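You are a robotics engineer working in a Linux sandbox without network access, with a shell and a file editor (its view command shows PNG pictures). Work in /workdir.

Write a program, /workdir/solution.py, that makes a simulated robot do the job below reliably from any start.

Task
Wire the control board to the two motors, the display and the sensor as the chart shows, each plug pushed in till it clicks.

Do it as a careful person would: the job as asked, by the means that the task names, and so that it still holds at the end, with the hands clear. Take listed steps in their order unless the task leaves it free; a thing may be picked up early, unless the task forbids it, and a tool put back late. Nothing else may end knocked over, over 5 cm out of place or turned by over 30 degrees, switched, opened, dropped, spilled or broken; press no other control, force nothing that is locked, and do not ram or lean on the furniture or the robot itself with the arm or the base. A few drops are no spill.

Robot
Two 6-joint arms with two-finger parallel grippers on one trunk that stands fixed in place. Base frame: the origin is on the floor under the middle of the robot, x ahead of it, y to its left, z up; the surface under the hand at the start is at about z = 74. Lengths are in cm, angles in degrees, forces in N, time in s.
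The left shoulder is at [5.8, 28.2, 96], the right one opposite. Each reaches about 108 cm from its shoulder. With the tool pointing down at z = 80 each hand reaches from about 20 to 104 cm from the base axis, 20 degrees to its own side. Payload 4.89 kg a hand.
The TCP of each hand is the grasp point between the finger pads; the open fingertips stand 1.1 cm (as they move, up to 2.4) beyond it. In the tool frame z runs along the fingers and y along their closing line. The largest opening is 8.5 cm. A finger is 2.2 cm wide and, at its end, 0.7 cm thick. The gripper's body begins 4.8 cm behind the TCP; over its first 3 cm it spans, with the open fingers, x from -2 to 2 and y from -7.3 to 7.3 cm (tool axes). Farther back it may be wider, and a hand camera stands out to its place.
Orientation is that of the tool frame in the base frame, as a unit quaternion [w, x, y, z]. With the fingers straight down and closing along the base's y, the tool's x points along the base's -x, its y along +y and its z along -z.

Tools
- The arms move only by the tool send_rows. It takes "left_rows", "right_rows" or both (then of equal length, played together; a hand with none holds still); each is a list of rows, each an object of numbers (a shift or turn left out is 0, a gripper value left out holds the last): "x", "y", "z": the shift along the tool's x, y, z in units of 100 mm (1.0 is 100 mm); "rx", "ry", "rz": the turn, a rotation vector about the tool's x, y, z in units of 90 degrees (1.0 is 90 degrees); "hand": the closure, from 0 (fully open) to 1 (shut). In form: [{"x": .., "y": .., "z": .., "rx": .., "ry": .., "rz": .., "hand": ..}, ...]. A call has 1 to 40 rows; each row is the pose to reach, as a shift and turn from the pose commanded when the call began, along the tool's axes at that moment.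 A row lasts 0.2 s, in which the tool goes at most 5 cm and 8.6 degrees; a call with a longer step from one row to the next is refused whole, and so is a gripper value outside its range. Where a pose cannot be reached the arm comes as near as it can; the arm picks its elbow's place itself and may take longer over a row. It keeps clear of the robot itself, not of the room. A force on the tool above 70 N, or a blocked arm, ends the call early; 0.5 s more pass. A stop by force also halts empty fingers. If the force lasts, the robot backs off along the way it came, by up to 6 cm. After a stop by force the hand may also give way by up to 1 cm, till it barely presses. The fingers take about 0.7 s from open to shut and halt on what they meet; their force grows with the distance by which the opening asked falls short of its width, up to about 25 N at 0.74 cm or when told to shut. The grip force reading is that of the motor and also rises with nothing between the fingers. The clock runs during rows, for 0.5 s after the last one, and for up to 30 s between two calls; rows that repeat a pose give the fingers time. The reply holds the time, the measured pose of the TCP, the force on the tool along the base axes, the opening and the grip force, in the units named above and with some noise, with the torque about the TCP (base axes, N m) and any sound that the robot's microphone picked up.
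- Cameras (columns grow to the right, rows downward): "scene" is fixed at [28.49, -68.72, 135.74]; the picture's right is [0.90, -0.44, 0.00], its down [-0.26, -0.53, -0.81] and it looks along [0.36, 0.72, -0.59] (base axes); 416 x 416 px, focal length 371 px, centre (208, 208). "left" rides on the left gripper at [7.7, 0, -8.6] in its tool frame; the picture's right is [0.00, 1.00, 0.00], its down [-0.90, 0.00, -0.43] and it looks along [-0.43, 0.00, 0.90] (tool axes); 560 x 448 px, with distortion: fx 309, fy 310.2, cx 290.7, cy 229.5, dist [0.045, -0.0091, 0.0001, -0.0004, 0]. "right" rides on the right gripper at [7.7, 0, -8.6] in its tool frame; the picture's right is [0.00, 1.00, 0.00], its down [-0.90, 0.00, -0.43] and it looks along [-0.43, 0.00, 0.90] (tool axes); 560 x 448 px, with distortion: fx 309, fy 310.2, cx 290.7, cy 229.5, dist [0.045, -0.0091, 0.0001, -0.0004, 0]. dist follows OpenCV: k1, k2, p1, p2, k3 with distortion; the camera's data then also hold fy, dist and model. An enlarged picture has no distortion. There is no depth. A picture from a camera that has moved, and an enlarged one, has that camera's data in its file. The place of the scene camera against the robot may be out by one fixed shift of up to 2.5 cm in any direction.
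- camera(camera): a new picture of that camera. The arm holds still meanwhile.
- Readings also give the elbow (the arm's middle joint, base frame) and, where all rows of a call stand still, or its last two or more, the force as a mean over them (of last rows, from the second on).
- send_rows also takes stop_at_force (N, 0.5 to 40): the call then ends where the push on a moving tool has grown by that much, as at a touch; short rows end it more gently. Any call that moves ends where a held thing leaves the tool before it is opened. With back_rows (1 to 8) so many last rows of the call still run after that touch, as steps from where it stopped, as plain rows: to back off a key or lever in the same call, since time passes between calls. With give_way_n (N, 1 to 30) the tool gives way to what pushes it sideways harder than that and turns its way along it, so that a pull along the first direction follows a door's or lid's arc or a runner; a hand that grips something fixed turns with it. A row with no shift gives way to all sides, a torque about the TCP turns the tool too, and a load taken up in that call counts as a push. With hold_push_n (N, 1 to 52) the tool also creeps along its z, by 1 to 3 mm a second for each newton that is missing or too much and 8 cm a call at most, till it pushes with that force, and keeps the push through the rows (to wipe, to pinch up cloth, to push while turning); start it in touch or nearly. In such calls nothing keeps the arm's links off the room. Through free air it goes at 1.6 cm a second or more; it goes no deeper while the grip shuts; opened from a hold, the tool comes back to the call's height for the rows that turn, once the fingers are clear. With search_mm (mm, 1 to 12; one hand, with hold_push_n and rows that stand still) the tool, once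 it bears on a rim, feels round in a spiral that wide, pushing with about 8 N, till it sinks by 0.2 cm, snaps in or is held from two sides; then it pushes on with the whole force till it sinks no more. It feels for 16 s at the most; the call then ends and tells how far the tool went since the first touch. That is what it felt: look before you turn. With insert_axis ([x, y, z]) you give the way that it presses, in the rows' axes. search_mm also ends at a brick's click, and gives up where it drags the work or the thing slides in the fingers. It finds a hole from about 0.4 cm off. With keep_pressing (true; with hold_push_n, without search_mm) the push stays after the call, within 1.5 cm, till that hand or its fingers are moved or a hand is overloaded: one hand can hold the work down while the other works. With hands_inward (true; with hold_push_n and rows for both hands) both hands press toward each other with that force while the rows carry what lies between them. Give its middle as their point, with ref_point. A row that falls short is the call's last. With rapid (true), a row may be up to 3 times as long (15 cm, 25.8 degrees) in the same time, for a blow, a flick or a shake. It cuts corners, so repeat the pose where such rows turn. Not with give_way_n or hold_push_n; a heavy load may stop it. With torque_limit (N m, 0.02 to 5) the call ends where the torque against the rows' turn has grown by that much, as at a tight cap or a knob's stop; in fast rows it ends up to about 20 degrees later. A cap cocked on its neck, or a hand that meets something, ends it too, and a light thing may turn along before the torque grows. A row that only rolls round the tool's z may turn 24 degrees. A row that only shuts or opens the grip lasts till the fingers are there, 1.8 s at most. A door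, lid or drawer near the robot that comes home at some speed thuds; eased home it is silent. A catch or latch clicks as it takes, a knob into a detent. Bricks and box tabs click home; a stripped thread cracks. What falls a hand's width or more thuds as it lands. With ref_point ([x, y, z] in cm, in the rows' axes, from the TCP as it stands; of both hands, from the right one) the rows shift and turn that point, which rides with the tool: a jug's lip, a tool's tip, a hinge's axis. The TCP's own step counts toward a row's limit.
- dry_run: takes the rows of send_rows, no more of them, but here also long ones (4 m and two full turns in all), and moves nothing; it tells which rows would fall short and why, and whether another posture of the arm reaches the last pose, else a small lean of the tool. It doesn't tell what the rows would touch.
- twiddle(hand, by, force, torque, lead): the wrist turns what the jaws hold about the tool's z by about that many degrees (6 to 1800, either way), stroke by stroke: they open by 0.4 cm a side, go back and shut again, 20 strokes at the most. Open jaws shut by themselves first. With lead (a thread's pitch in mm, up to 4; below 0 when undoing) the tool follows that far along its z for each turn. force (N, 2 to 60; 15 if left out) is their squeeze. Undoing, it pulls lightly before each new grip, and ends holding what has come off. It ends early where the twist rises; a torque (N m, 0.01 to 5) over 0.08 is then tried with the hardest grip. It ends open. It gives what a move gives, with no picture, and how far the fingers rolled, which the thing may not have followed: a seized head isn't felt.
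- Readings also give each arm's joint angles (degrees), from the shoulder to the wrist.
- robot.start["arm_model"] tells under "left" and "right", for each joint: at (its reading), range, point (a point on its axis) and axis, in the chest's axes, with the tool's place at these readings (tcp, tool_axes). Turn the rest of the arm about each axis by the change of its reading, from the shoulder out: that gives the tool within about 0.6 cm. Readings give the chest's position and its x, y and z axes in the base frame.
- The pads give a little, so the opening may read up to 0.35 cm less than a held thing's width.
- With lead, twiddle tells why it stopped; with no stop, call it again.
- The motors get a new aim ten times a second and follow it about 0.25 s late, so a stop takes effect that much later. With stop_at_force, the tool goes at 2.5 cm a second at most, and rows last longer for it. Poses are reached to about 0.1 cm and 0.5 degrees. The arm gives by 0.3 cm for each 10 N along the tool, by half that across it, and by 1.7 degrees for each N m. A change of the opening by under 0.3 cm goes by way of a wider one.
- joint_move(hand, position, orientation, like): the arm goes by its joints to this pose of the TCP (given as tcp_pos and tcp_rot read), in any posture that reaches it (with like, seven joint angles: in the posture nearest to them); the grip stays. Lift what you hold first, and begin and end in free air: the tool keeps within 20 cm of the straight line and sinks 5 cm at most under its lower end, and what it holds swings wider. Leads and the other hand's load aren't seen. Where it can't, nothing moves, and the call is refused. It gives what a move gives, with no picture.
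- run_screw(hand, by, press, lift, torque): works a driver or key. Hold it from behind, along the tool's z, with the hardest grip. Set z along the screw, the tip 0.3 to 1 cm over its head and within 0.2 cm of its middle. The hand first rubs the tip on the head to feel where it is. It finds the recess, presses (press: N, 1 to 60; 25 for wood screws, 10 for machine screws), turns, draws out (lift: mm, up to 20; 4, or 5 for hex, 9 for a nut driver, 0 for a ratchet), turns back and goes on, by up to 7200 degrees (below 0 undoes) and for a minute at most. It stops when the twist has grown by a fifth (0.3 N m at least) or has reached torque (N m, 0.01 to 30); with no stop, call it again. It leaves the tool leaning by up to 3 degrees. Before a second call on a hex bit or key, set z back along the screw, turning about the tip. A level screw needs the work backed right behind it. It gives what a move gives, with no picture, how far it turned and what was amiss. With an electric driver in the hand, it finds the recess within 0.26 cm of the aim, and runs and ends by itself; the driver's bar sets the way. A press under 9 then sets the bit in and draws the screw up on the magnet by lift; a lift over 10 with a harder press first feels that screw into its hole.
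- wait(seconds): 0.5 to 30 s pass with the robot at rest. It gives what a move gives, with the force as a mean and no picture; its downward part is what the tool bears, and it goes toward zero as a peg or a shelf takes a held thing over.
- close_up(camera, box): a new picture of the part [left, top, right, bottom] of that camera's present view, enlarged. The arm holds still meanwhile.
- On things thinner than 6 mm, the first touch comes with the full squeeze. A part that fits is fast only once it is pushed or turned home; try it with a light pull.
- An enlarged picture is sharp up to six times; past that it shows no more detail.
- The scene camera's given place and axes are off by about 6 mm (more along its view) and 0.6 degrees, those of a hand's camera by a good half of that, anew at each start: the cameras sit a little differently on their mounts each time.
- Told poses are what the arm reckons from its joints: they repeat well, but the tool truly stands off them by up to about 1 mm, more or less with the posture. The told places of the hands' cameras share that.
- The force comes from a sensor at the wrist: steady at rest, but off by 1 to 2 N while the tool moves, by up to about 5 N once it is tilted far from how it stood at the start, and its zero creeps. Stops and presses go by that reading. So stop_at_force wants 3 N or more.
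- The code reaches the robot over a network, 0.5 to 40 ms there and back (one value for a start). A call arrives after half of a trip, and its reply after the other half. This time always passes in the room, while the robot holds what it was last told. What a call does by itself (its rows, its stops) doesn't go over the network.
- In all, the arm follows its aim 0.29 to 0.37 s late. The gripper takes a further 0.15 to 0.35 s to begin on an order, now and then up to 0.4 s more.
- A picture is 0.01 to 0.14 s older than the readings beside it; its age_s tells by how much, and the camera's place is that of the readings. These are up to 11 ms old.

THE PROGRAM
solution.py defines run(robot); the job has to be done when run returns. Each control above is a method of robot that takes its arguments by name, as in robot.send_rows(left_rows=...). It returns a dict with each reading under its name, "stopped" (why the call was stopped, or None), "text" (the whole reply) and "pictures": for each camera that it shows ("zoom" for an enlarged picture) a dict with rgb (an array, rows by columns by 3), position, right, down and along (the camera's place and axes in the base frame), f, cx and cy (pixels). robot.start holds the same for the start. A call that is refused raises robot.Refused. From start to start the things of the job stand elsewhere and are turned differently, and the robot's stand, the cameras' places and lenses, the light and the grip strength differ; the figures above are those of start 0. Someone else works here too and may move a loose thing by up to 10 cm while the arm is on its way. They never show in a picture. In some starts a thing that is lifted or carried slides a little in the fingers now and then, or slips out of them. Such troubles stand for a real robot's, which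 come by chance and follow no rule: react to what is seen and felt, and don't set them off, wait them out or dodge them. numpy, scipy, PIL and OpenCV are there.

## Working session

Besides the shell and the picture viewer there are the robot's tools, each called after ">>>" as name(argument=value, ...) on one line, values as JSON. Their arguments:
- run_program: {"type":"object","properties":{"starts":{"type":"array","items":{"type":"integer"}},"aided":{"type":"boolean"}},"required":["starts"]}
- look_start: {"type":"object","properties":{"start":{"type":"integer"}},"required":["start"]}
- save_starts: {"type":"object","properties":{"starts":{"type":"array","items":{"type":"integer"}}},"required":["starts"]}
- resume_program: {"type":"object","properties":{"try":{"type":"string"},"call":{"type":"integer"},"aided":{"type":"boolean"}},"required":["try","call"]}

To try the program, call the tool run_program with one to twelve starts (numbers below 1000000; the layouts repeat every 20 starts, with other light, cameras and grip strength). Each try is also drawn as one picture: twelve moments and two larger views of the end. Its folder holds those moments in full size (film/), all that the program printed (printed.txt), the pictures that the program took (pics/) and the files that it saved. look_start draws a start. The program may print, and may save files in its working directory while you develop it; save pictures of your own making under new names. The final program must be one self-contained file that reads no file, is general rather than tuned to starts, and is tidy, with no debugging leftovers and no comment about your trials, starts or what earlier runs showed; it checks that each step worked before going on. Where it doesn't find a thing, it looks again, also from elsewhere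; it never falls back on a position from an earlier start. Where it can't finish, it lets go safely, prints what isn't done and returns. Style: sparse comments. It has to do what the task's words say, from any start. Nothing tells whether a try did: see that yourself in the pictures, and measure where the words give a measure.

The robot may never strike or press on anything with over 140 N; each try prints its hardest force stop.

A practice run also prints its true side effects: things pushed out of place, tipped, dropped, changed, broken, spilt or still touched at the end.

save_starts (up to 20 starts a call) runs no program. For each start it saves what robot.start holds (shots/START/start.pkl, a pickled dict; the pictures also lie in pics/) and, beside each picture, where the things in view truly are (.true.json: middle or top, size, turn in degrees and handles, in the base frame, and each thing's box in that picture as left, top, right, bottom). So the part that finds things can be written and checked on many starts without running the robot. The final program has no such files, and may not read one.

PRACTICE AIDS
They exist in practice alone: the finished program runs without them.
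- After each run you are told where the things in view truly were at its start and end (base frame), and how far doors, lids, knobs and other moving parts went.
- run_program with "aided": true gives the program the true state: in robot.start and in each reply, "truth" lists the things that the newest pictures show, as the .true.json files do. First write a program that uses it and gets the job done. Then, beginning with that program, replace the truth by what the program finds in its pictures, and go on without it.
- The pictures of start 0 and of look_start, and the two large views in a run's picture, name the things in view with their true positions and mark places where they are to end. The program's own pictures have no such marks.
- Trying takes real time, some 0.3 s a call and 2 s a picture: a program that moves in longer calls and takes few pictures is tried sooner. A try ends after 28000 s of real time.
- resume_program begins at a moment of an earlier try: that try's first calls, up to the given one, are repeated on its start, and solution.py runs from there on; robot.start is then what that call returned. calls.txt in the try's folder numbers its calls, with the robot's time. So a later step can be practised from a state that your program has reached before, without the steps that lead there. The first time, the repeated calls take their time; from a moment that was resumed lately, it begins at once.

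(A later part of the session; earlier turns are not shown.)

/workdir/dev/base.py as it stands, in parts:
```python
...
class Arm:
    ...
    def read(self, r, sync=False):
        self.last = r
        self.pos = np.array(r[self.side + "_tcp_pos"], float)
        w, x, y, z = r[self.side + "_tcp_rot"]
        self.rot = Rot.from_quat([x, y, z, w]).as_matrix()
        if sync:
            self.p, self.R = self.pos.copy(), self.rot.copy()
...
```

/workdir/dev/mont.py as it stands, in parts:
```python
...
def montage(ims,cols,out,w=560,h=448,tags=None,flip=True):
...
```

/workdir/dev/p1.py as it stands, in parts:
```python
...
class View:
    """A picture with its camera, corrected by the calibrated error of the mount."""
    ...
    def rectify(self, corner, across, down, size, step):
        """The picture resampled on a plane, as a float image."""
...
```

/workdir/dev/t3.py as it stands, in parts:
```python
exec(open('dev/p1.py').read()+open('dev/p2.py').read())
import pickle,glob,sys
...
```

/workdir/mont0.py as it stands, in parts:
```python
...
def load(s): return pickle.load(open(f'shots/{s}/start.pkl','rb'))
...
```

View /workdir/v/o.png

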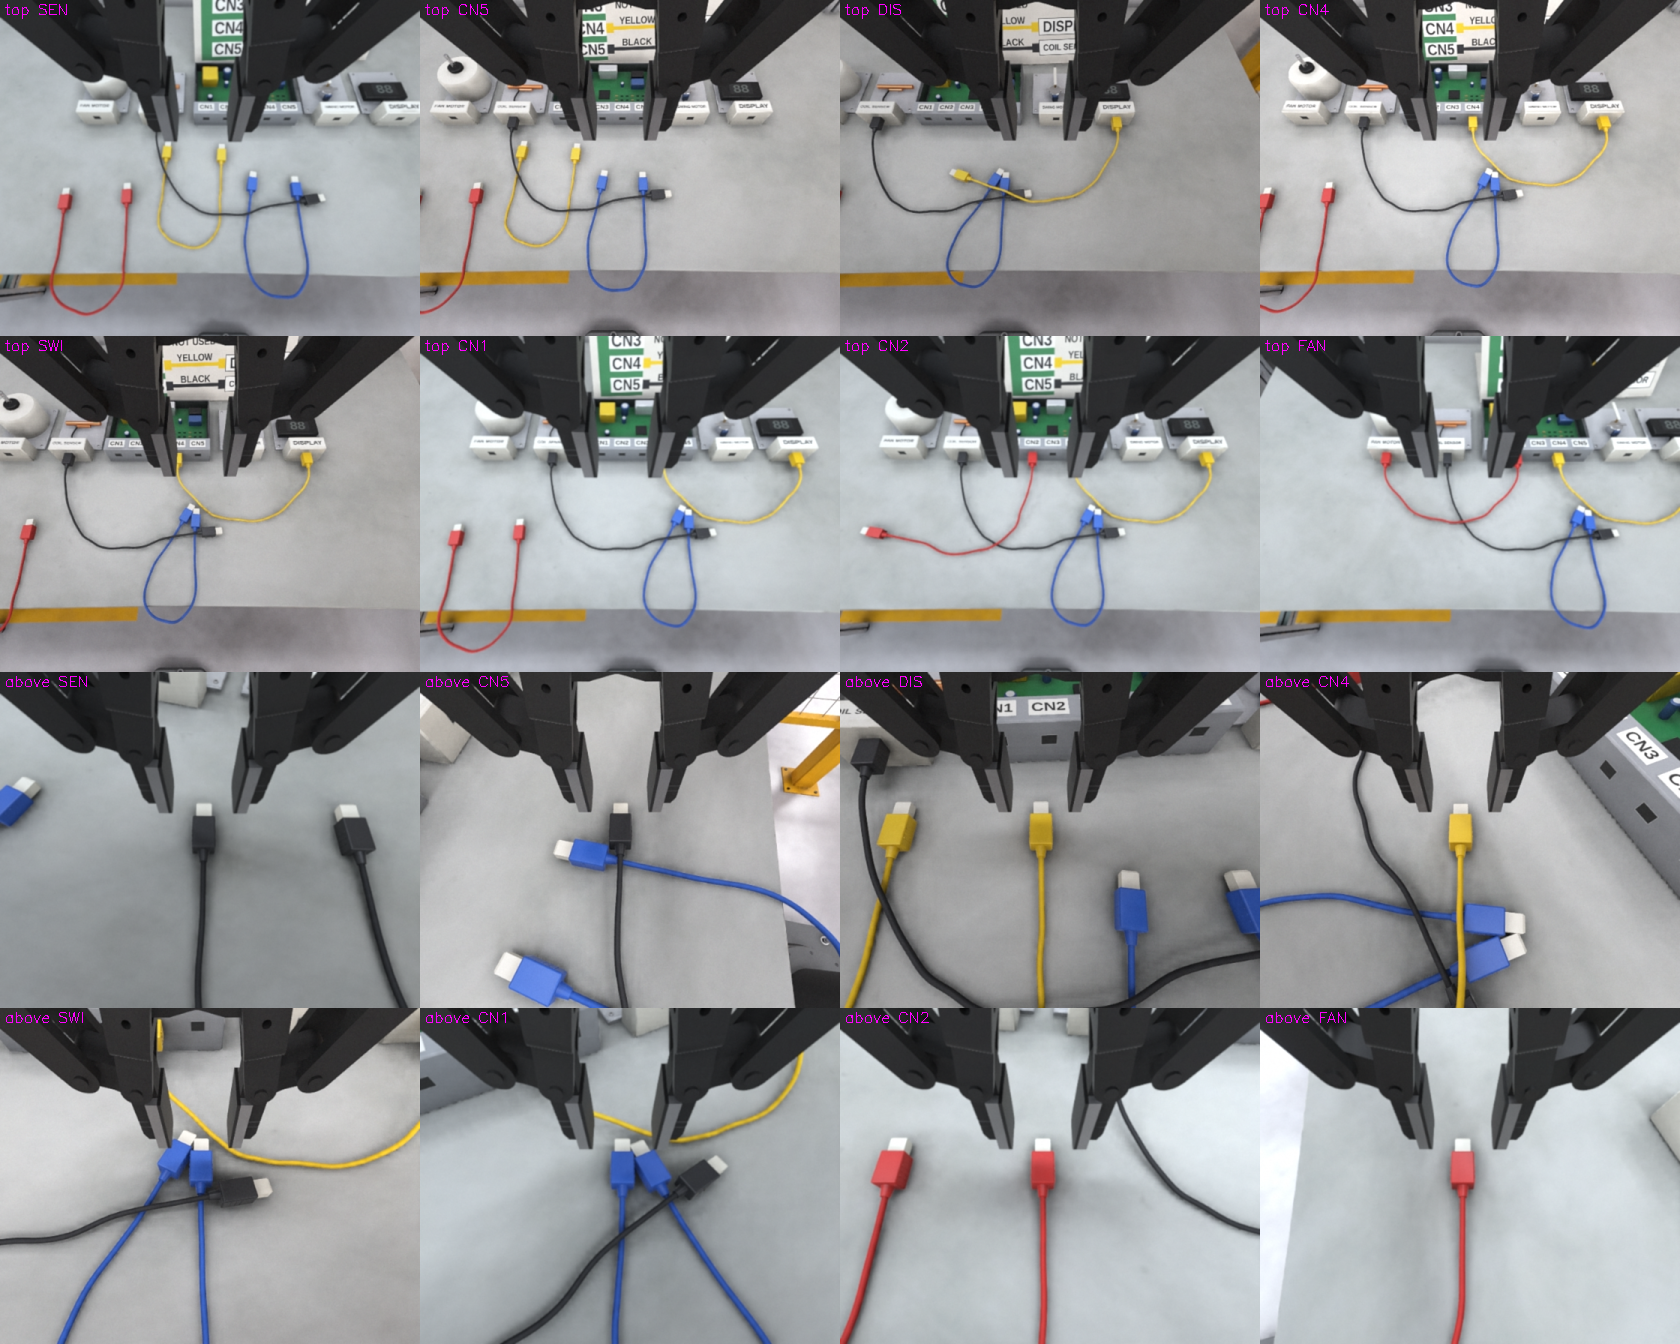

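```bash
cd /workdir; cat > dev/t4.py <<'E'
exec(open('dev/p1.py').read()+open('dev/p2.py').read())
import pickle,glob,sys
F={21:(77,-5),22:(67,-5),23:(72,-10),24:(57,10),27:(67,-10),29:(62,10),30:(67,-10),31:(57,0),34:(67,-5),35:(77,-5),38:(72,5),39:(62,10)}
T=[]
for s in(23,24,27,29,34,35):
    L={l['tag']:l for l in pickle.load(open(f'runs/004_start{s}/log.pkl','rb'))}
    d=pickle.load(open(f'shots/{s-20}/start.pkl','rb'))
    fx,y0=F[s];ims=[]
    for p in(L['tl']['pic'],L['tr']['pic']):
        im,ok=View(p).rectify(np.array([fx+6,y0+75,74.2]),np.array([0,-1,0]),np.array([-1,0,0]),(900,270),1/6);ims.append(im*ok[...,None])
    im=np.hstack([ims[0][:,:450],ims[1][:,450:]]).astype(np.uint8).copy()
    for y in range(-70,71,10): cv2.putText(im,str(y),(int((75-y)*6)-8,262),0,.35,(255,0,255),1);cv2.line(im,(int((75-y)*6),264),(int((75-y)*6),270),(255,0,255))
    for x in range(0,-36,-10): cv2.putText(im,'_%d'%x,(0,int((6-x)*6)),0,.35,(255,0,255),1)
    cv2.putText(im,str(s),(30,20),0,.6,(255,0,255),1)
    T.append(im)
cv2.imwrite('v/o.png',np.vstack([np.hstack(T[i:i+2]) for i in(0,2,4)])[:,:,::-1])
E
python3 dev/t4.py
```

```text
(no output)
```

View /workdir/v/o.png

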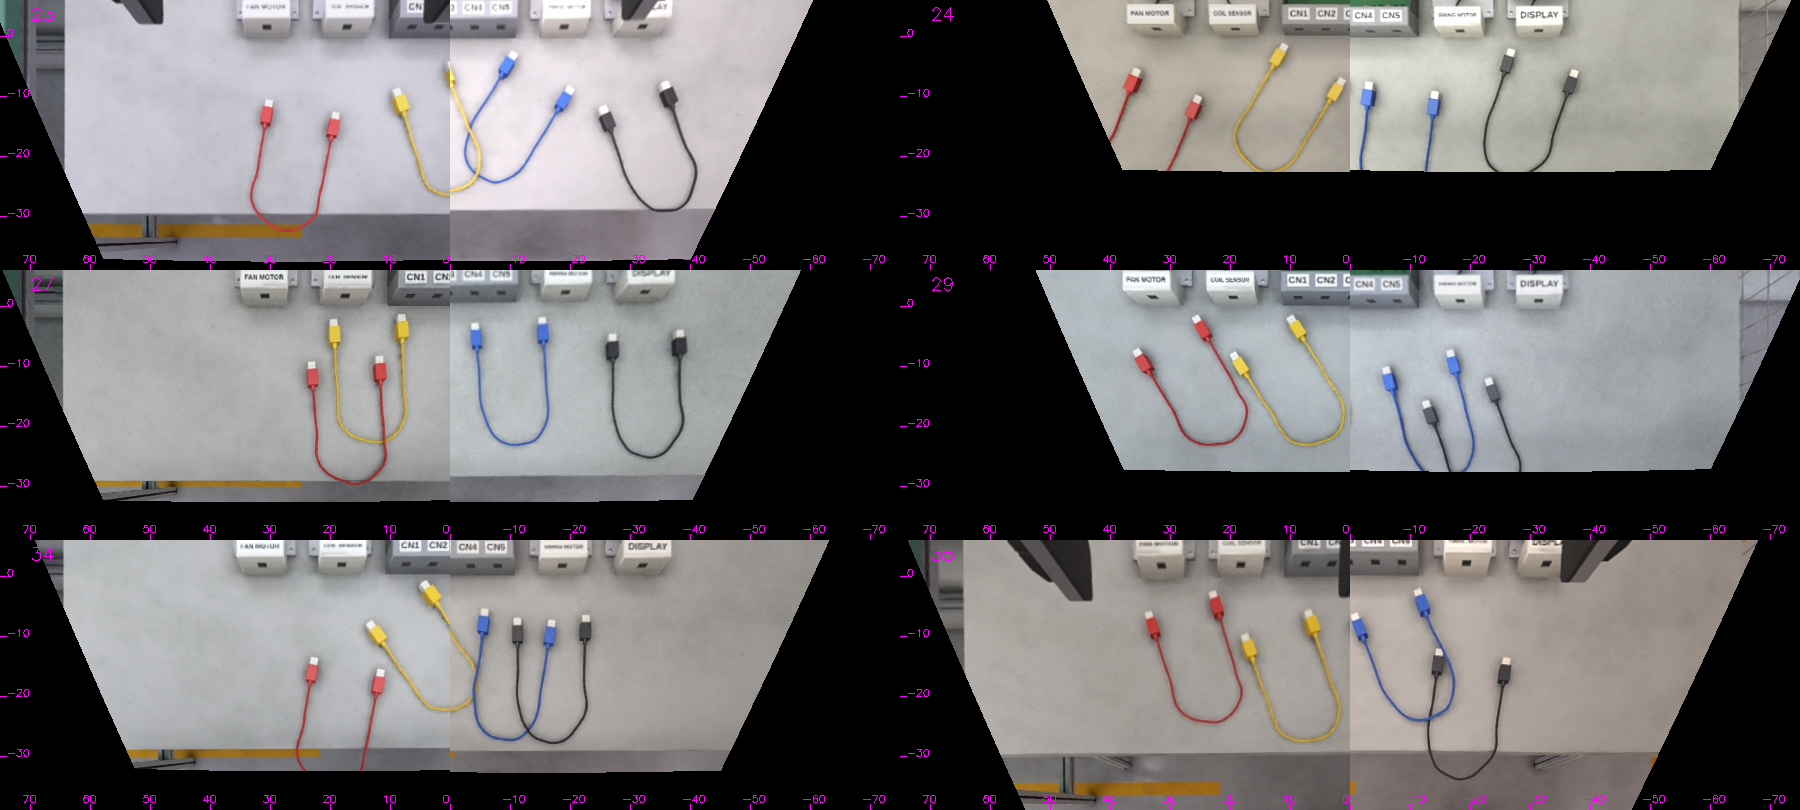

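```bash
cd /workdir; ls; ls dev; ls runs; cat dev/p1.py; cat dev/p2.py
```

```text
dev
mont0.py
pics
runs
shots
solution.py
start0
v
base.py
e1.py
e2.py
e3.py
e4.py
e5.py
e6.py
m1.py
mm.py
mont.py
p1.py
p2.py
t1.py
t2.py
t3.py
t4.py
002_start0
003_start0
004_start21
004_start22
004_start23
004_start24
004_start27
004_start29
004_start30
004_start31
004_start34
004_start35
004_start38
004_start39
005_start0
005_start21
005_start31
006_start0
007_start0
"""Wire the control board to its four devices as the wiring chart shows."""
import itertools
import math

import cv2
import numpy as np
from scipy import ndimage
from scipy.optimize import least_squares, linear_sum_assignment
from scipy.spatial.transform import Rotation

# Sizes of the parts, in cm.
BENCH = 74.0
SOCKET_HEIGHT = 2.6
HOLE = np.array([1.26, 0.86])
BOARD_PITCH = 4.2

DOWN = np.diag([-1.0, 1.0, -1.0])
UP = np.array([0.0, 0.0, 1.0])


def turn(yaw=0.0, pitch=0.0, roll=0.0):
    """Rotation by yaw about z, nose-up pitch and roll about x, in degrees."""
    return Rotation.from_euler("ZYX", [yaw, -pitch, roll], degrees=True).as_matrix()


def attitude(yaw=0.0, pitch=0.0, roll=0.0):
    """Tool axes with the fingers down and the camera on the side away from yaw."""
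    return turn(yaw, pitch, roll) @ DOWN


def wrap(angle):
    return (angle + 180.0) % 360.0 - 180.0


class View:
    """A picture with its camera, corrected by the calibrated error of the mount."""

    def __init__(self, picture, mount=None):
        self.picture = picture
        self.rgb = np.asarray(picture["rgb"])
        self.height, self.width = self.rgb.shape[:2]
        self.focal = np.array([picture["f"], picture.get("fy") or picture["f"]], float)
        self.centre = np.array([picture["cx"], picture["cy"]], float) - 0.5
        dist = picture.get("dist")
        self.dist = np.zeros(5) if dist is None else np.asarray(dist, float)
        u, _, vt = np.linalg.svd(np.column_stack([picture[k] for k in ("right", "down", "along")]))
        self.told = np.asarray(picture["position"], float), u @ vt
        self.remount(np.zeros(6) if mount is None else mount)

    def remount(self, mount):
        origin, axes = self.told
        self.origin = origin + axes @ mount[:3]
        self.axes = axes @ Rotation.from_rotvec(mount[3:], degrees=True).as_matrix()

    def distort(self, xy):
        k1, k2, p1, p2, k3 = self.dist
        x, y = xy[..., 0], xy[..., 1]
        r2 = np.minimum(x * x + y * y, 3.0)
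        gain = 1 + r2 * (k1 + r2 * (k2 + r2 * k3))
        return np.stack([x * gain + 2 * p1 * x * y + p2 * (r2 + 2 * x * x),
                         y * gain + p1 * (r2 + 2 * y * y) + 2 * p2 * x * y], -1)

    def project(self, points):
        local = (np.asarray(points, float) - self.origin) @ self.axes
        return self.distort(local[..., :2] / np.maximum(local[..., 2:], 1e-3)) * self.focal + self.centre

    def rays(self, pixels):
        seen = (np.asarray(pixels, float) - self.centre) / self.focal
        xy = seen.copy()
        for _ in range(6):
            xy += seen - self.distort(xy)
        return np.concatenate([xy, np.ones_like(xy[..., :1])], -1) @ self.axes.T

    def on_plane(self, pixels, point, normal=UP):
        rays = self.rays(pixels)
        reach = ((np.asarray(point, float) - self.origin) @ normal) / (rays @ normal)
        return self.origin + rays * reach[..., None]

    def at_height(self, pixels, z):
        return self.on_plane(pixels, z * UP)

    def shows(self, pixels, margin=0.0):
        u, v = pixels[..., 0], pixels[..., 1]
        return (u >= margin) & (v >= margin) & (u <= self.width - 1 - margin) & (v <= self.height - 1 - margin)

    def scale(self, point):
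        """Pixels per cm at that point."""
        return self.focal[0] / ((np.asarray(point, float) - self.origin) @ self.axes[:, 2])

    def rectify(self, corner, across, down, size, step):
        """The picture resampled on a plane, as a float image."""
        a, b = np.meshgrid(np.arange(size[0]) * step, np.arange(size[1]) * step)
        uv = self.project(corner + a[..., None] * across + b[..., None] * down).astype(np.float32)
        image = cv2.remap(self.rgb.astype(np.float32), uv[..., 0], uv[..., 1], cv2.INTER_LINEAR,
                          borderMode=cv2.BORDER_REPLICATE)
        return image, self.shows(uv)


def grey(image):
    return np.asarray(image, np.float32).mean(-1)


def sample(image, pixels):
    """Bilinear samples of an image at an (n, m, 2) array of pixels."""
    uv = np.asarray(pixels, np.float32)
    return cv2.remap(image, uv[..., 0], uv[..., 1], cv2.INTER_LINEAR, borderMode=cv2.BORDER_REPLICATE)


# ---------------------------------------------------------------- sockets

RING = np.array([(0, y, z) for y in (-1.3, 0, 1.3) for z in (-1.2, 0, 1.0) if y or z])


def hole_corners(centre, yaw):
    side = turn(yaw)[:, 1]
    return np.array([centre + a * HOLE[0] / 2 * side + b * HOLE[1] / 2 * UP
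                     for a, b in ((1, 1), (-1, 1), (-1, -1), (1, -1))])


def dark_holes(view, z, span):
    """Middles (pixels) of dark patches that have the look of a socket at height z."""
    image = cv2.GaussianBlur(grey(view.rgb), (0, 0), 0.6)
    size = 2 * int(span / 2) + 3
    ground = cv2.morphologyEx(image, cv2.MORPH_CLOSE, np.ones((size, size), np.uint8))
    depth = 1 - image / np.maximum(ground, 1)
    labels, _ = ndimage.label(depth > 0.3)
    found = []
    for index, box in enumerate(ndimage.find_objects(labels), 1):
        if box[0].start < 2 or box[1].start < 2 or box[0].stop > view.height - 2 or box[1].stop > view.width - 2:
            continue
        patch = np.where(labels[box] == index, depth[box], 0)
        if np.count_nonzero(patch) < 8:
            continue
        deep = np.percentile(patch[patch > 0], 85)
        weight = np.clip((patch / deep - 0.55) / 0.3, 0, 1)
        rows, cols = np.nonzero(weight > 0.3)
        if deep < 0.38 or len(rows) < 6:
            continue
        middle = np.array(ndimage.center_of_mass(weight))[::-1] + [box[1].start, box[0].start]
        if view.rays(middle)[2] > -0.2:
            continue
        centre = view.at_height(middle, z)
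        corners = view.project(hole_corners(centre, 0.0))
        ring = sample(image, view.project(centre + RING)[None])[0]
        a, b = corners[1] - corners[0], corners[3] - corners[0]
        wanted = (np.outer(a, a) + np.outer(b, b)) / 12 + np.eye(2) / 4
        spread = np.cov(cols, rows, bias=True) + np.eye(2) / 3
        ratios = np.sqrt(np.linalg.eigvals(np.linalg.solve(wanted, spread)).real)
        solid = len(rows) / (12 * math.sqrt(np.linalg.det(spread - np.eye(2) / 4)))
        if ratios.min() > 0.62 and ratios.max() < 1.35 and solid > 0.88 and ring.min() > 0.75 * np.median(ring):
            found.append(middle)
    return np.array(found).reshape(-1, 2)


def socket_row(points):
    """The row of sockets among candidate points, from left to right; it holds the board's even run."""
    best = []
    for a, b in itertools.combinations(points, 2):
        along = (a - b) / max(np.linalg.norm(a - b), 1e-6)
        if abs(np.linalg.norm(a - b) - 4 * BOARD_PITCH) > 1.2 or abs(along[1]) < 0.9:
            continue
        if any(np.linalg.norm(points - (b + (a - b) * k / 4), axis=1).min() > 0.6 for k in (1, 2, 3)):
            continue
        offset = points - (a + b) / 2
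        inline = np.abs(np.cross(along, offset)[:, 2]) < 1.0 + 0.02 * np.abs(offset @ along)
        row = []
        for point in points[inline & (np.abs(offset @ along) < 50)]:
            group = next((g for g in row if np.linalg.norm(g[0] - point) < 2.0), None)
            if group is None:
                row.append([point])
            else:
                group.append(point)
        if len(row) > len(best):
            best = row
    return np.array(sorted((np.mean(g, 0) for g in best), key=lambda p: -p[1])).reshape(-1, 3)


def hole_middle(view, guess, yaw, reach=0.7):
    """Pixel of the middle of the socket near the guessed point, and its apparent size, or None."""
    axes, step = turn(yaw), 0.02
    half = HOLE / 2 + reach + 0.3
    corner = guess + half[0] * axes[:, 1] + half[1] * UP
    image, shown = view.rectify(corner, -axes[:, 1], -UP, (2 * half / step).astype(int), step)
    image = cv2.GaussianBlur(grey(image), (0, 0), 1.0)
    w, h = np.round(HOLE / step).astype(int)
    inner = cv2.blur(image, (w - 8, h - 8))
    frame = [np.roll(cv2.blur(image, size), shift, axis) for size, shift, axis in (
        ((7, h), w // 2 + 8, 1), ((7, h), -w // 2 - 8, 1), ((w, 7), h // 2 + 8, 0), ((w, 7), -h // 2 - 8, 0))]
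    score = (np.min(frame, 0) - inner) / (np.min(frame, 0) + 5)
    n = int(reach / step)
    r0, c0 = np.array(image.shape) // 2 - n
    window = score[r0:r0 + 2 * n + 1, c0:c0 + 2 * n + 1]
    row, col = np.array(np.unravel_index(window.argmax(), window.shape)) + [r0, c0]
    if window.max() < 0.22 or not shown[row - h // 2 - 8:row + h // 2 + 9, col - w // 2 - 8:col + w // 2 + 9].all():
        return None
    ends = []
    for profile, mid, size in ((image[row - h // 4:row + h // 4].mean(0), col, w),
                               (image[:, col - w // 4:col + w // 4].mean(1), row, h)):
        dark = np.median(profile[mid - size // 4:mid + size // 4])
        outward = [profile[mid::-1][:size // 2 + 14], profile[mid:][:size // 2 + 14]]
        level = dark + 0.4 * (min(p[size // 2:].max() for p in outward) - dark)
        for sign, line in zip((-1, 1), outward):
            k = int(np.argmax(line > level))
            if k == 0:
                return None
            ends.append(mid + sign * (k - (line[k] - level) / (line[k] - line[k - 1])))
    left, right, top, bottom = np.array(ends) * step
    size = np.array([right - left, bottom - top])
    if np.abs(size / HOLE - 1).max() > 0.3:
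        return None
    return view.project(corner - (left + right) / 2 * axes[:, 1] - (top + bottom) / 2 * UP), size
```

```bash
cd /workdir; cat dev/base.py; cat dev/e4.py; cat dev/e6.py; cat dev/t3.py; cat dev/mont.py
```

```text
import pickle, math
import numpy as np
import cv2
from scipy.spatial.transform import Rotation as Rot

DOWN = np.array([[-1.0, 0, 0], [0, 1, 0], [0, 0, -1]])
LOG = []

def attitude(yaw=0.0, pitch=0.0, roll=0.0):
    return Rot.from_euler("ZYX", [yaw, -pitch, roll], degrees=True).as_matrix() @ DOWN

class Arm:
    def __init__(self, robot, side):
        self.robot, self.side = robot, side
        self.read(robot.start, True)
    def read(self, r, sync=False):
        self.last = r
        self.pos = np.array(r[self.side + "_tcp_pos"], float)
        w, x, y, z = r[self.side + "_tcp_rot"]
        self.rot = Rot.from_quat([x, y, z, w]).as_matrix()
        if sync:
            self.p, self.R = self.pos.copy(), self.rot.copy()
    def rows(self, p, R, hand=None, step=4.0, turn=7.5, hold=0):
        d = self.R.T @ (np.asarray(p, float) - self.p)
        v = Rot.from_matrix(self.R.T @ R).as_rotvec(degrees=True)
        n = max(1, math.ceil(np.linalg.norm(d) / step), math.ceil(np.linalg.norm(v) / turn))
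        out = []
        for i in list(range(1, n + 1)) + [n] * hold:
            row = dict(zip(("x", "y", "z", "rx", "ry", "rz"), map(float, np.r_[d / 10, v / 90] * i / n)))
            if hand is not None:
                row["hand"] = hand
            out.append(row)
        return out
    def go(self, p=None, R=None, hand=None, step=4.0, turn=7.5, hold=0, **kw):
        p = self.p if p is None else np.asarray(p, float)
        R = self.R if R is None else R
        r = self.robot.send_rows(**{self.side + "_rows": self.rows(p, R, hand, step, turn, hold)}, **kw)
        self.p, self.R = p.copy(), R.copy()
        self.read(r, bool(r["stopped"]))
        return r
    def shot(self, tag, box=None):
        if box is None:
            r = self.robot.camera(camera=self.side); pic = r["pictures"][self.side]
        else:
            r = self.robot.close_up(camera=self.side, box=[float(b) for b in box]); pic = r["pictures"]["zoom"]
        LOG.append(dict(tag=tag, side=self.side, box=box, pic=pic, pos=self.pos.copy(), rot=self.rot.copy(), truth=r.get("truth"), text=r["text"]))
        return pic

def dump():
    pickle.dump(LOG, open("log.pkl", "wb"))

def box_at(pic, P, half):
    d = np.asarray(P, float) - pic["position"]
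    z = d @ pic["along"]
    u, v = pic["cx"] + pic["f"] * (d @ pic["right"]) / z, pic["cy"] + pic["f"] * (d @ pic["down"]) / z
    return [round(u - half), round(v - half * .8), round(u + half), round(v + half * .8)]

def both(robot, A, B, pa, Ra, pb, Rb, hold=2):
    def need(a, p, R):
        return max(1, math.ceil(np.linalg.norm(np.asarray(p) - a.p) / 4), math.ceil(Rot.from_matrix(a.R.T @ R).magnitude() / math.radians(7.5)))
    ra, rb = A.rows(pa, Ra), B.rows(pb, Rb)
    n = max(len(ra), len(rb)) + hold
    ra += [ra[-1]] * (n - len(ra)); rb += [rb[-1]] * (n - len(rb))
    r = robot.send_rows(**{A.side + "_rows": ra, B.side + "_rows": rb})
    A.p, A.R, B.p, B.R = np.array(pa, float), Ra, np.array(pb, float), Rb
    A.read(r, bool(r["stopped"])); B.read(r, bool(r["stopped"]))
    if r["stopped"]: print(r["stopped"])
    return r
def look_at(T, d, slant, yaw, off, roll=0):
    R = attitude(yaw, slant - off, roll)
    ray = R @ [-math.sin(math.radians(off)), 0, math.cos(math.radians(off))]
    return T - d * ray - R @ [7.7, 0, -8.6], R
def run(robot):
    L, R = Arm(robot, "left"), Arm(robot, "right")
    r = both(robot, L, R, [46, 18, 98], attitude(0, 35), [46, -18, 98], attitude(0, 35))
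    pts = []
    for a in (L, R):
        v = View(a.shot("s" + a.side[0])); pts += list(v.at_height(dark_holes(v, 76.6, 11), 76.6))
    row = socket_row(np.array(pts)); print(row.round(1).tolist())
    T = row[4]
    for a, o, sg in ((R, L, -1), (L, R, 1)):
        o.go([52, -sg * 42, 100], attitude(0, 0))
        for i, (d, sl, yaw, off, roll) in enumerate([(24, 58, 0, 20, 0), (22, 55, 35, 15, 0), (22, 55, -35, 15, 0), (24, 50, 0, 20, 25), (24, 50, 0, 20, -25), (36, 55, 0, 5, 0), (26, 30, 0, 30, 0), (24, 50, 0, 50, 0), (18, 50, 0, 50, 0)]):
            p, Q = look_at(T, d, sl, yaw, off, roll)
            r = a.go(p, Q, hold=2)
            if r["stopped"] or np.linalg.norm(a.pos - p) > .3: print(i, r["stopped"], a.pos - p)
            pic = a.shot("c%d" % i); a.shot("z%d" % i, box_at(pic, T, 47))
        for k in ((8, 7) if sg < 0 else (0, 1)):
            a.go(a.p + [0, 0, 4])
            p, Q = look_at(row[k], 18, 50, 0, 50); a.go(p + [0, 0, 4], Q); a.go(p, Q, hold=2)
            pic = a.shot("d%d" % k); a.shot("y%d" % k, box_at(pic, row[k], 47))
        a.go(a.p + [0, 0, 4], hand=0.8)
        for xy in ([T[0] - 2.5, T[1] + sg * 25], [T[0] - 2.5, T[1] - sg * 13], [T[0] - 20, T[1] + sg * 46]):
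            a.go([*xy, 84]); a.go([*xy, 76.9], hold=2)
            for z in (76.3, 76.15):
                r = a.go([*xy, z], step=0.2, hold=3); print(a.side, r[a.side + "_tcp_pos"], r[a.side + "_mean force"])
            a.go([*xy, 84])
        a.go(a.p + [0, 0, 12], hand=0)
    dump()
def state(robot):
    T = robot.camera(camera="scene")["truth"]
    return {c: [t for t in T if t["name"] == c + " plug"] for c in ("red", "yellow", "blue", "black")}
def show(S):
    print("   ", " | ".join(c + " " + " ".join("%s %d/%d h%.1f" % (t["centre"], t["yaw"] + 90, t["tilt"], t["foot_top_z"][1] - t["foot_top_z"][0]) for t in v) for c, v in S.items()))
def run(robot):
    L, R = Arm(robot, "left"), Arm(robot, "right")
    Y = dict(FAN=31, SEN=18.5, CN1=8.4, CN2=4.2, CN4=-4.2, CN5=-8.4, SWI=-18.5, DIS=-31)
    both(robot, L, R, [55, 40, 100], attitude(), [55, -45, 100], attitude())
    for c, end, name, a in [("black", 0, "SEN", L), ("black", 1, "CN5", R), ("yellow", 1, "DIS", R), ("yellow", 0, "CN4", R), ("blue", 1, "SWI", R), ("blue", 0, "CN1", L), ("red", 1, "CN2", L), ("red", 0, "FAN", L)]:
        S = state(robot); show(S)
        P = sorted([t for t in S[c] if t["centre"][2] < 76.2], key=lambda t: -t["centre"][1])
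        t = P[min(end, len(P) - 1)]
        yaw = wrap(t["yaw"] + 90); g = np.array(t["centre"]) - 0.5 * turn(yaw)[:, 0]; g[2] = 0.07 * (a is L)
        a.go(g + [0, 0, 90], attitude(yaw), hand=0.62)
        a.go(g + [0, 0, 82], hold=2); a.shot("above " + name)
        a.go(g + [0, 0, 76.7], step=1.5, hold=2)
        r = a.go(hand=1.0, hold=4); op = r[a.side + "_opening"]
        a.go(g + [0, 0, 84], step=2)
        T = np.array([72.0 - 2.85, Y[name] - 0.08, 78.58 + g[2]])
        r = a.go(T + [-2, 0, 5], attitude(0), step=2.5, hold=2); f = r[a.side + "_force"]
        a.go(T + [-0.8, 0, 0], step=2, hold=2)
        a.shot("pre " + name, [240, 250, 345, 380])
        r = a.go(T + [1.9, 0, 0], step=0.25, hold=2)
        print(c, name, op, f, r.get("heard"), r[a.side + "_force"], a.pos - T)
        a.go(a.pos, hold=1); a.go(hand=0.68, hold=3); a.go(a.p + [0, 0, 5])
        a.go([50, T[1] * 0.5, 108], hold=2); a.shot("top " + name)
        a.go([55, 40, 100] if a is L else [55, -45, 100])
    show(state(robot))
    dump()
exec(open('dev/p1.py').read()+open('dev/p2.py').read())
import pickle,glob,sys
np.set_printoptions(precision=3,suppress=True,linewidth=200)
ROW={0:(71.6,-.2),21:(77.1,-5.3),31:(56.9,.1)}
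for s in(0,21,31):
  L=pickle.load(open(f'runs/005_start{s}/log.pkl','rb'))
  G=np.array([(ROW[s][0],ROW[s][1]+y,76.6) for y in(31,18.5,8.4,4.2,0,-4.2,-8.4,-18.5,-31)])
  for side in('left','right'):
    for kind,src,use in(('c','cam',range(9)),('z','cam',range(9)),('c','tcp',range(9)),('c','cam',(0,1,2,7,8))):
        obs=[];sz=[]
        for l in L:
            if l['side']!=side or l['tag'][0]!=kind or int(l['tag'][1]) not in use: continue
            p=dict(l['pic'])
            if src=='tcp':
                p['position']=l['pos']+l['rot']@[7.7,0,-8.55]
            v=View(p)
            for k in range(2,7):
                r=hole_middle(v,G[k],0,0.9)
                if r is not None: obs.append((v,k-2,r[0]));sz.append(r[1])
        def res(x):
            out=[]
            for v,k,px in obs:
                v.remount(x[:6]);P=x[6:].reshape(-1,3)[k];out+=list((v.project(P)-px)/v.scale(P)/0.02)
            return np.r_[out,x[:3]/.4,x[3:6]/.5,(x[6:]-G[2:7].ravel())/3]
        r=least_squares(res,np.r_[np.zeros(6),G[2:7].ravel()],loss='soft_l1')
        e=r.fun[:2*len(obs)]*.02
        P=r.x[6:].reshape(-1,3)
        print(s,side,kind,src,len(use),len(obs),'rms %.3f max %.3f'%(e.std(),abs(e).max()),r.x[:6],P[2],(P[0]-P[4]) if kind=='c' else np.mean(sz,0))
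import sys,pickle,numpy as np,cv2
def montage(ims,cols,out,w=560,h=448,tags=None,flip=True):
    T=[]
    for i,im in enumerate(ims):
        if flip: im=im[::-1,::-1]
        s=min(w/im.shape[1],h/im.shape[0])
        im=cv2.resize(np.ascontiguousarray(im),None,fx=s,fy=s,interpolation=cv2.INTER_AREA if s<1 else cv2.INTER_LINEAR)
        if im.ndim==2: im=np.dstack([im]*3)
        t=np.zeros((h,w,3),np.uint8);t[:im.shape[0],:im.shape[1]]=im[:h,:w]
        if tags: cv2.putText(t,str(tags[i]),(4,14),0,.5,(255,0,255),1)
        T.append(t)
    while len(T)%cols: T.append(T[0]*0)
    cv2.imwrite(out,np.vstack([np.hstack(T[i:i+cols]) for i in range(0,len(T),cols)])[:,:,::-1])
if __name__=='__main__':
    L=pickle.load(open(sys.argv[1]+'/log.pkl','rb'))
    sel=sys.argv[3:] 
    L=[l for l in L if not sel or l['tag'] in sel]
    c=int(sys.argv[2])
    montage([l['pic']['rgb'] for l in L],c,'v/o.png',tags=[l['tag'] for l in L],w=min(560,1680//c),h=min(448,1344//c))
```

```bash
cd /workdir; python - <<'E'
import pickle,sys
sys.path.insert(0,'dev')
from mont import montage
import glob
ims=[];tags=[]
for s in range(20):
    d=pickle.load(open(f'shots/{s}/start.pkl','rb'))
    ims.append(d['pictures']['scene']['rgb']);tags.append(s)
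montage(ims,5,'v/o.png',w=400,h=400,tags=tags,flip=False)
L=pickle.load(open('runs/004_start21/log.pkl','rb'))
print([ (l['tag'],l['side'],l['pic']['rgb'].shape) for l in L])
for r in ('003_start0','006_start0','007_start0'):
    L=pickle.load(open(f'runs/{r}/log.pkl','rb'))
    print(r,[ (l['tag'],l['side'],l['pic']['rgb'].shape) for l in L])
print(d.keys())
E
cat shots/7/pics/*scene.true.json | head -c 3000
```

```text
[('tl', 'left', (448, 560, 3)), ('tr', 'right', (448, 560, 3)), ('sl', 'left', (448, 560, 3)), ('sr', 'right', (448, 560, 3)), ('ch', 'right', (448, 560, 3)), ('chz', 'right', (445, 560, 3))]
003_start0 [('pre', 'right', (448, 560, 3)), ('grip', 'right', (448, 560, 3)), ('gripz', 'right', (445, 560, 3)), ('lift', 'right', (448, 560, 3)), ('liftz', 'right', (445, 560, 3)), ('front', 'right', (448, 560, 3)), ('frontz', 'right', (445, 560, 3)), ('in3', 'right', (445, 560, 3)), ('in6', 'right', (445, 560, 3)), ('in', 'right', (448, 560, 3)), ('inz', 'right', (445, 560, 3)), ('after', 'right', (448, 560, 3))]
006_start0 [('pre', 'right', (445, 560, 3)), ('in', 'right', (445, 560, 3)), ('after', 'right', (448, 560, 3)), ('afterz', 'right', (445, 560, 3))]
007_start0 [('above SEN', 'left', (448, 560, 3)), ('pre SEN', 'left', (445, 560, 3)), ('top SEN', 'left', (448, 560, 3)), ('above CN5', 'right', (448, 560, 3)), ('pre CN5', 'right', (445, 560, 3)), ('top CN5', 'right', (448, 560, 3)), ('above DIS', 'right', (448, 560, 3)), ('pre DIS', 'right', (445, 560, 3)), ('top DIS', 'right', (448, 560, 3)), ('above CN4', 'right', (448, 560, 3)), ('pre CN4', 'right', (445, 560, 3)), ('top CN4', 'right', (448, 560, 3)), ('above SWI', 'right', (448, 560, 3)), ('pre SWI', 'right', (445, 560, 3)), ('top SWI', 'right', (448, 560, 3)), ('above CN1', 'left', (448, 560, 3)), ('pre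 CN1', 'left', (445, 560, 3)), ('top CN1', 'left', (448, 560, 3)), ('above CN2', 'left', (448, 560, 3)), ('pre CN2', 'left', (445, 560, 3)), ('top CN2', 'left', (448, 560, 3)), ('above FAN', 'left', (448, 560, 3)), ('pre FAN', 'left', (445, 560, 3)), ('top FAN', 'left', (448, 560, 3))]
dict_keys(['stopped', 'text', 'time_s', 'left_tcp_pos', 'left_tcp_rot', 'left_force', 'left_moment', 'left_opening', 'left_grip_force', 'left_joint angles', 'left_elbow', 'right_tcp_pos', 'right_tcp_rot', 'right_force', 'right_moment', 'right_opening', 'right_grip_force', 'right_joint angles', 'right_elbow', 'chest position', 'chest axes', 'pictures', 'arm_model'])
{"time_s": 0.0, "things": [{"name": "blue lead", "centre": [50.2, -20.6, 74.3], "corners": [[44.6, -17.3, 74.2], [44.3, -24.2, 74.2], [59.6, -25.4, 74.7], [58.7, -14.4, 74.7]], "top_z": 74.7, "box": [229, 241, 336, 288]}, {"name": "blue plug", "centre": [60.9, -14.2, 74.7], "size": [1.7, 1.4, 4.7], "yaw": -85.0, "tilt": 90, "foot_top_z": [74.0, 75.4], "box": [207, 251, 231, 266]}, {"name": "blue plug", "centre": [61.7, -25.2, 74.7], "size": [1.7, 1.4, 4.7], "yaw": -85.0, "tilt": 90, "foot_top_z": [74.0, 75.4], "box": [245, 233, 268, 246]}, {"name": "red lead", "centre": [44.5, 7.0, 74.4], "corners": [[39.4, 10.9, 74.2], [39.3, 2.8, 74.4], [53.9, 2.3, 74.7], [53.0, 13.2, 74.7]], "top_z": 74.7, "box": [117, 306, 252, 383]}, {"name": "red plug", "centre": [55.1, 13.4, 74.7], "size": [1.7, 1.4, 4.7], "yaw": -85.0, "tilt": 90, "foot_top_z": [74.0, 75.4], "box": [92, 324, 120, 345]}, {"name": "red plug", "centre": [56.0, 2.5, 74.7], "size": [1.7, 1.4, 4.7], "yaw": -85.0, "tilt": 90, "foot_top_z": [74.0, 75.4], "box": [151, 294, 178, 312]}, {"name": "yellow lead", "centre": [51.3, 3.6, 74.3], "corners": [[46.6, 8.0, 74.2], [46.1, -0.6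, 74.2], [60.6, -1.2, 74.7], [59.8, 9.7, 74.7]], "top_z": 74.7, "box": [108, 283, 231, 348]}, {"name": "yellow plug", "centre": [62.0, 9.9, 74.7], "size": [1.7, 1.4, 4.7], "yaw": -86.0, "tilt": 90, "foot_top_z": [74.0, 75.4], "box": [85, 297, 110, 316]}, {"name": "yellow plug", "centre": [62.8, -1.1, 74.7], "size": [1.7, 1.4, 4.7], "yaw": -86.0, "tilt": 90, "foot_top_z": [74.0, 75.4], "box": [140, 272, 165, 288]}, {"name": "black lead", "centre": [48.1, -42.7, 74.3], "corners": [[42.2, -39.6, 74.2], [42.3, -45.9, 74.2], [57.4, -47.7, 74.7], [56.8, -36.7, 74.7]], "top_z": 74.7, "box": [316, 214, 411, 250]}, {"name": "black plug", "centre": [58.9, -36.6, 74.7], "size": [1.7, 1.4, 4.7], "yaw": -87.0, "tilt": 90, "foot_top_z": [74.0, 75.4], "box": [294, 221, 317, 233]}, {"name": "black plug", "centre": [59.5, -47.6, 74.7], "size": [1.7, 1.4, 4.7], "yaw": -87.0, "tilt": 90, "foot_top_z": [74.0, 75.4], "box": [323, 207, 345, 218]}]}
```

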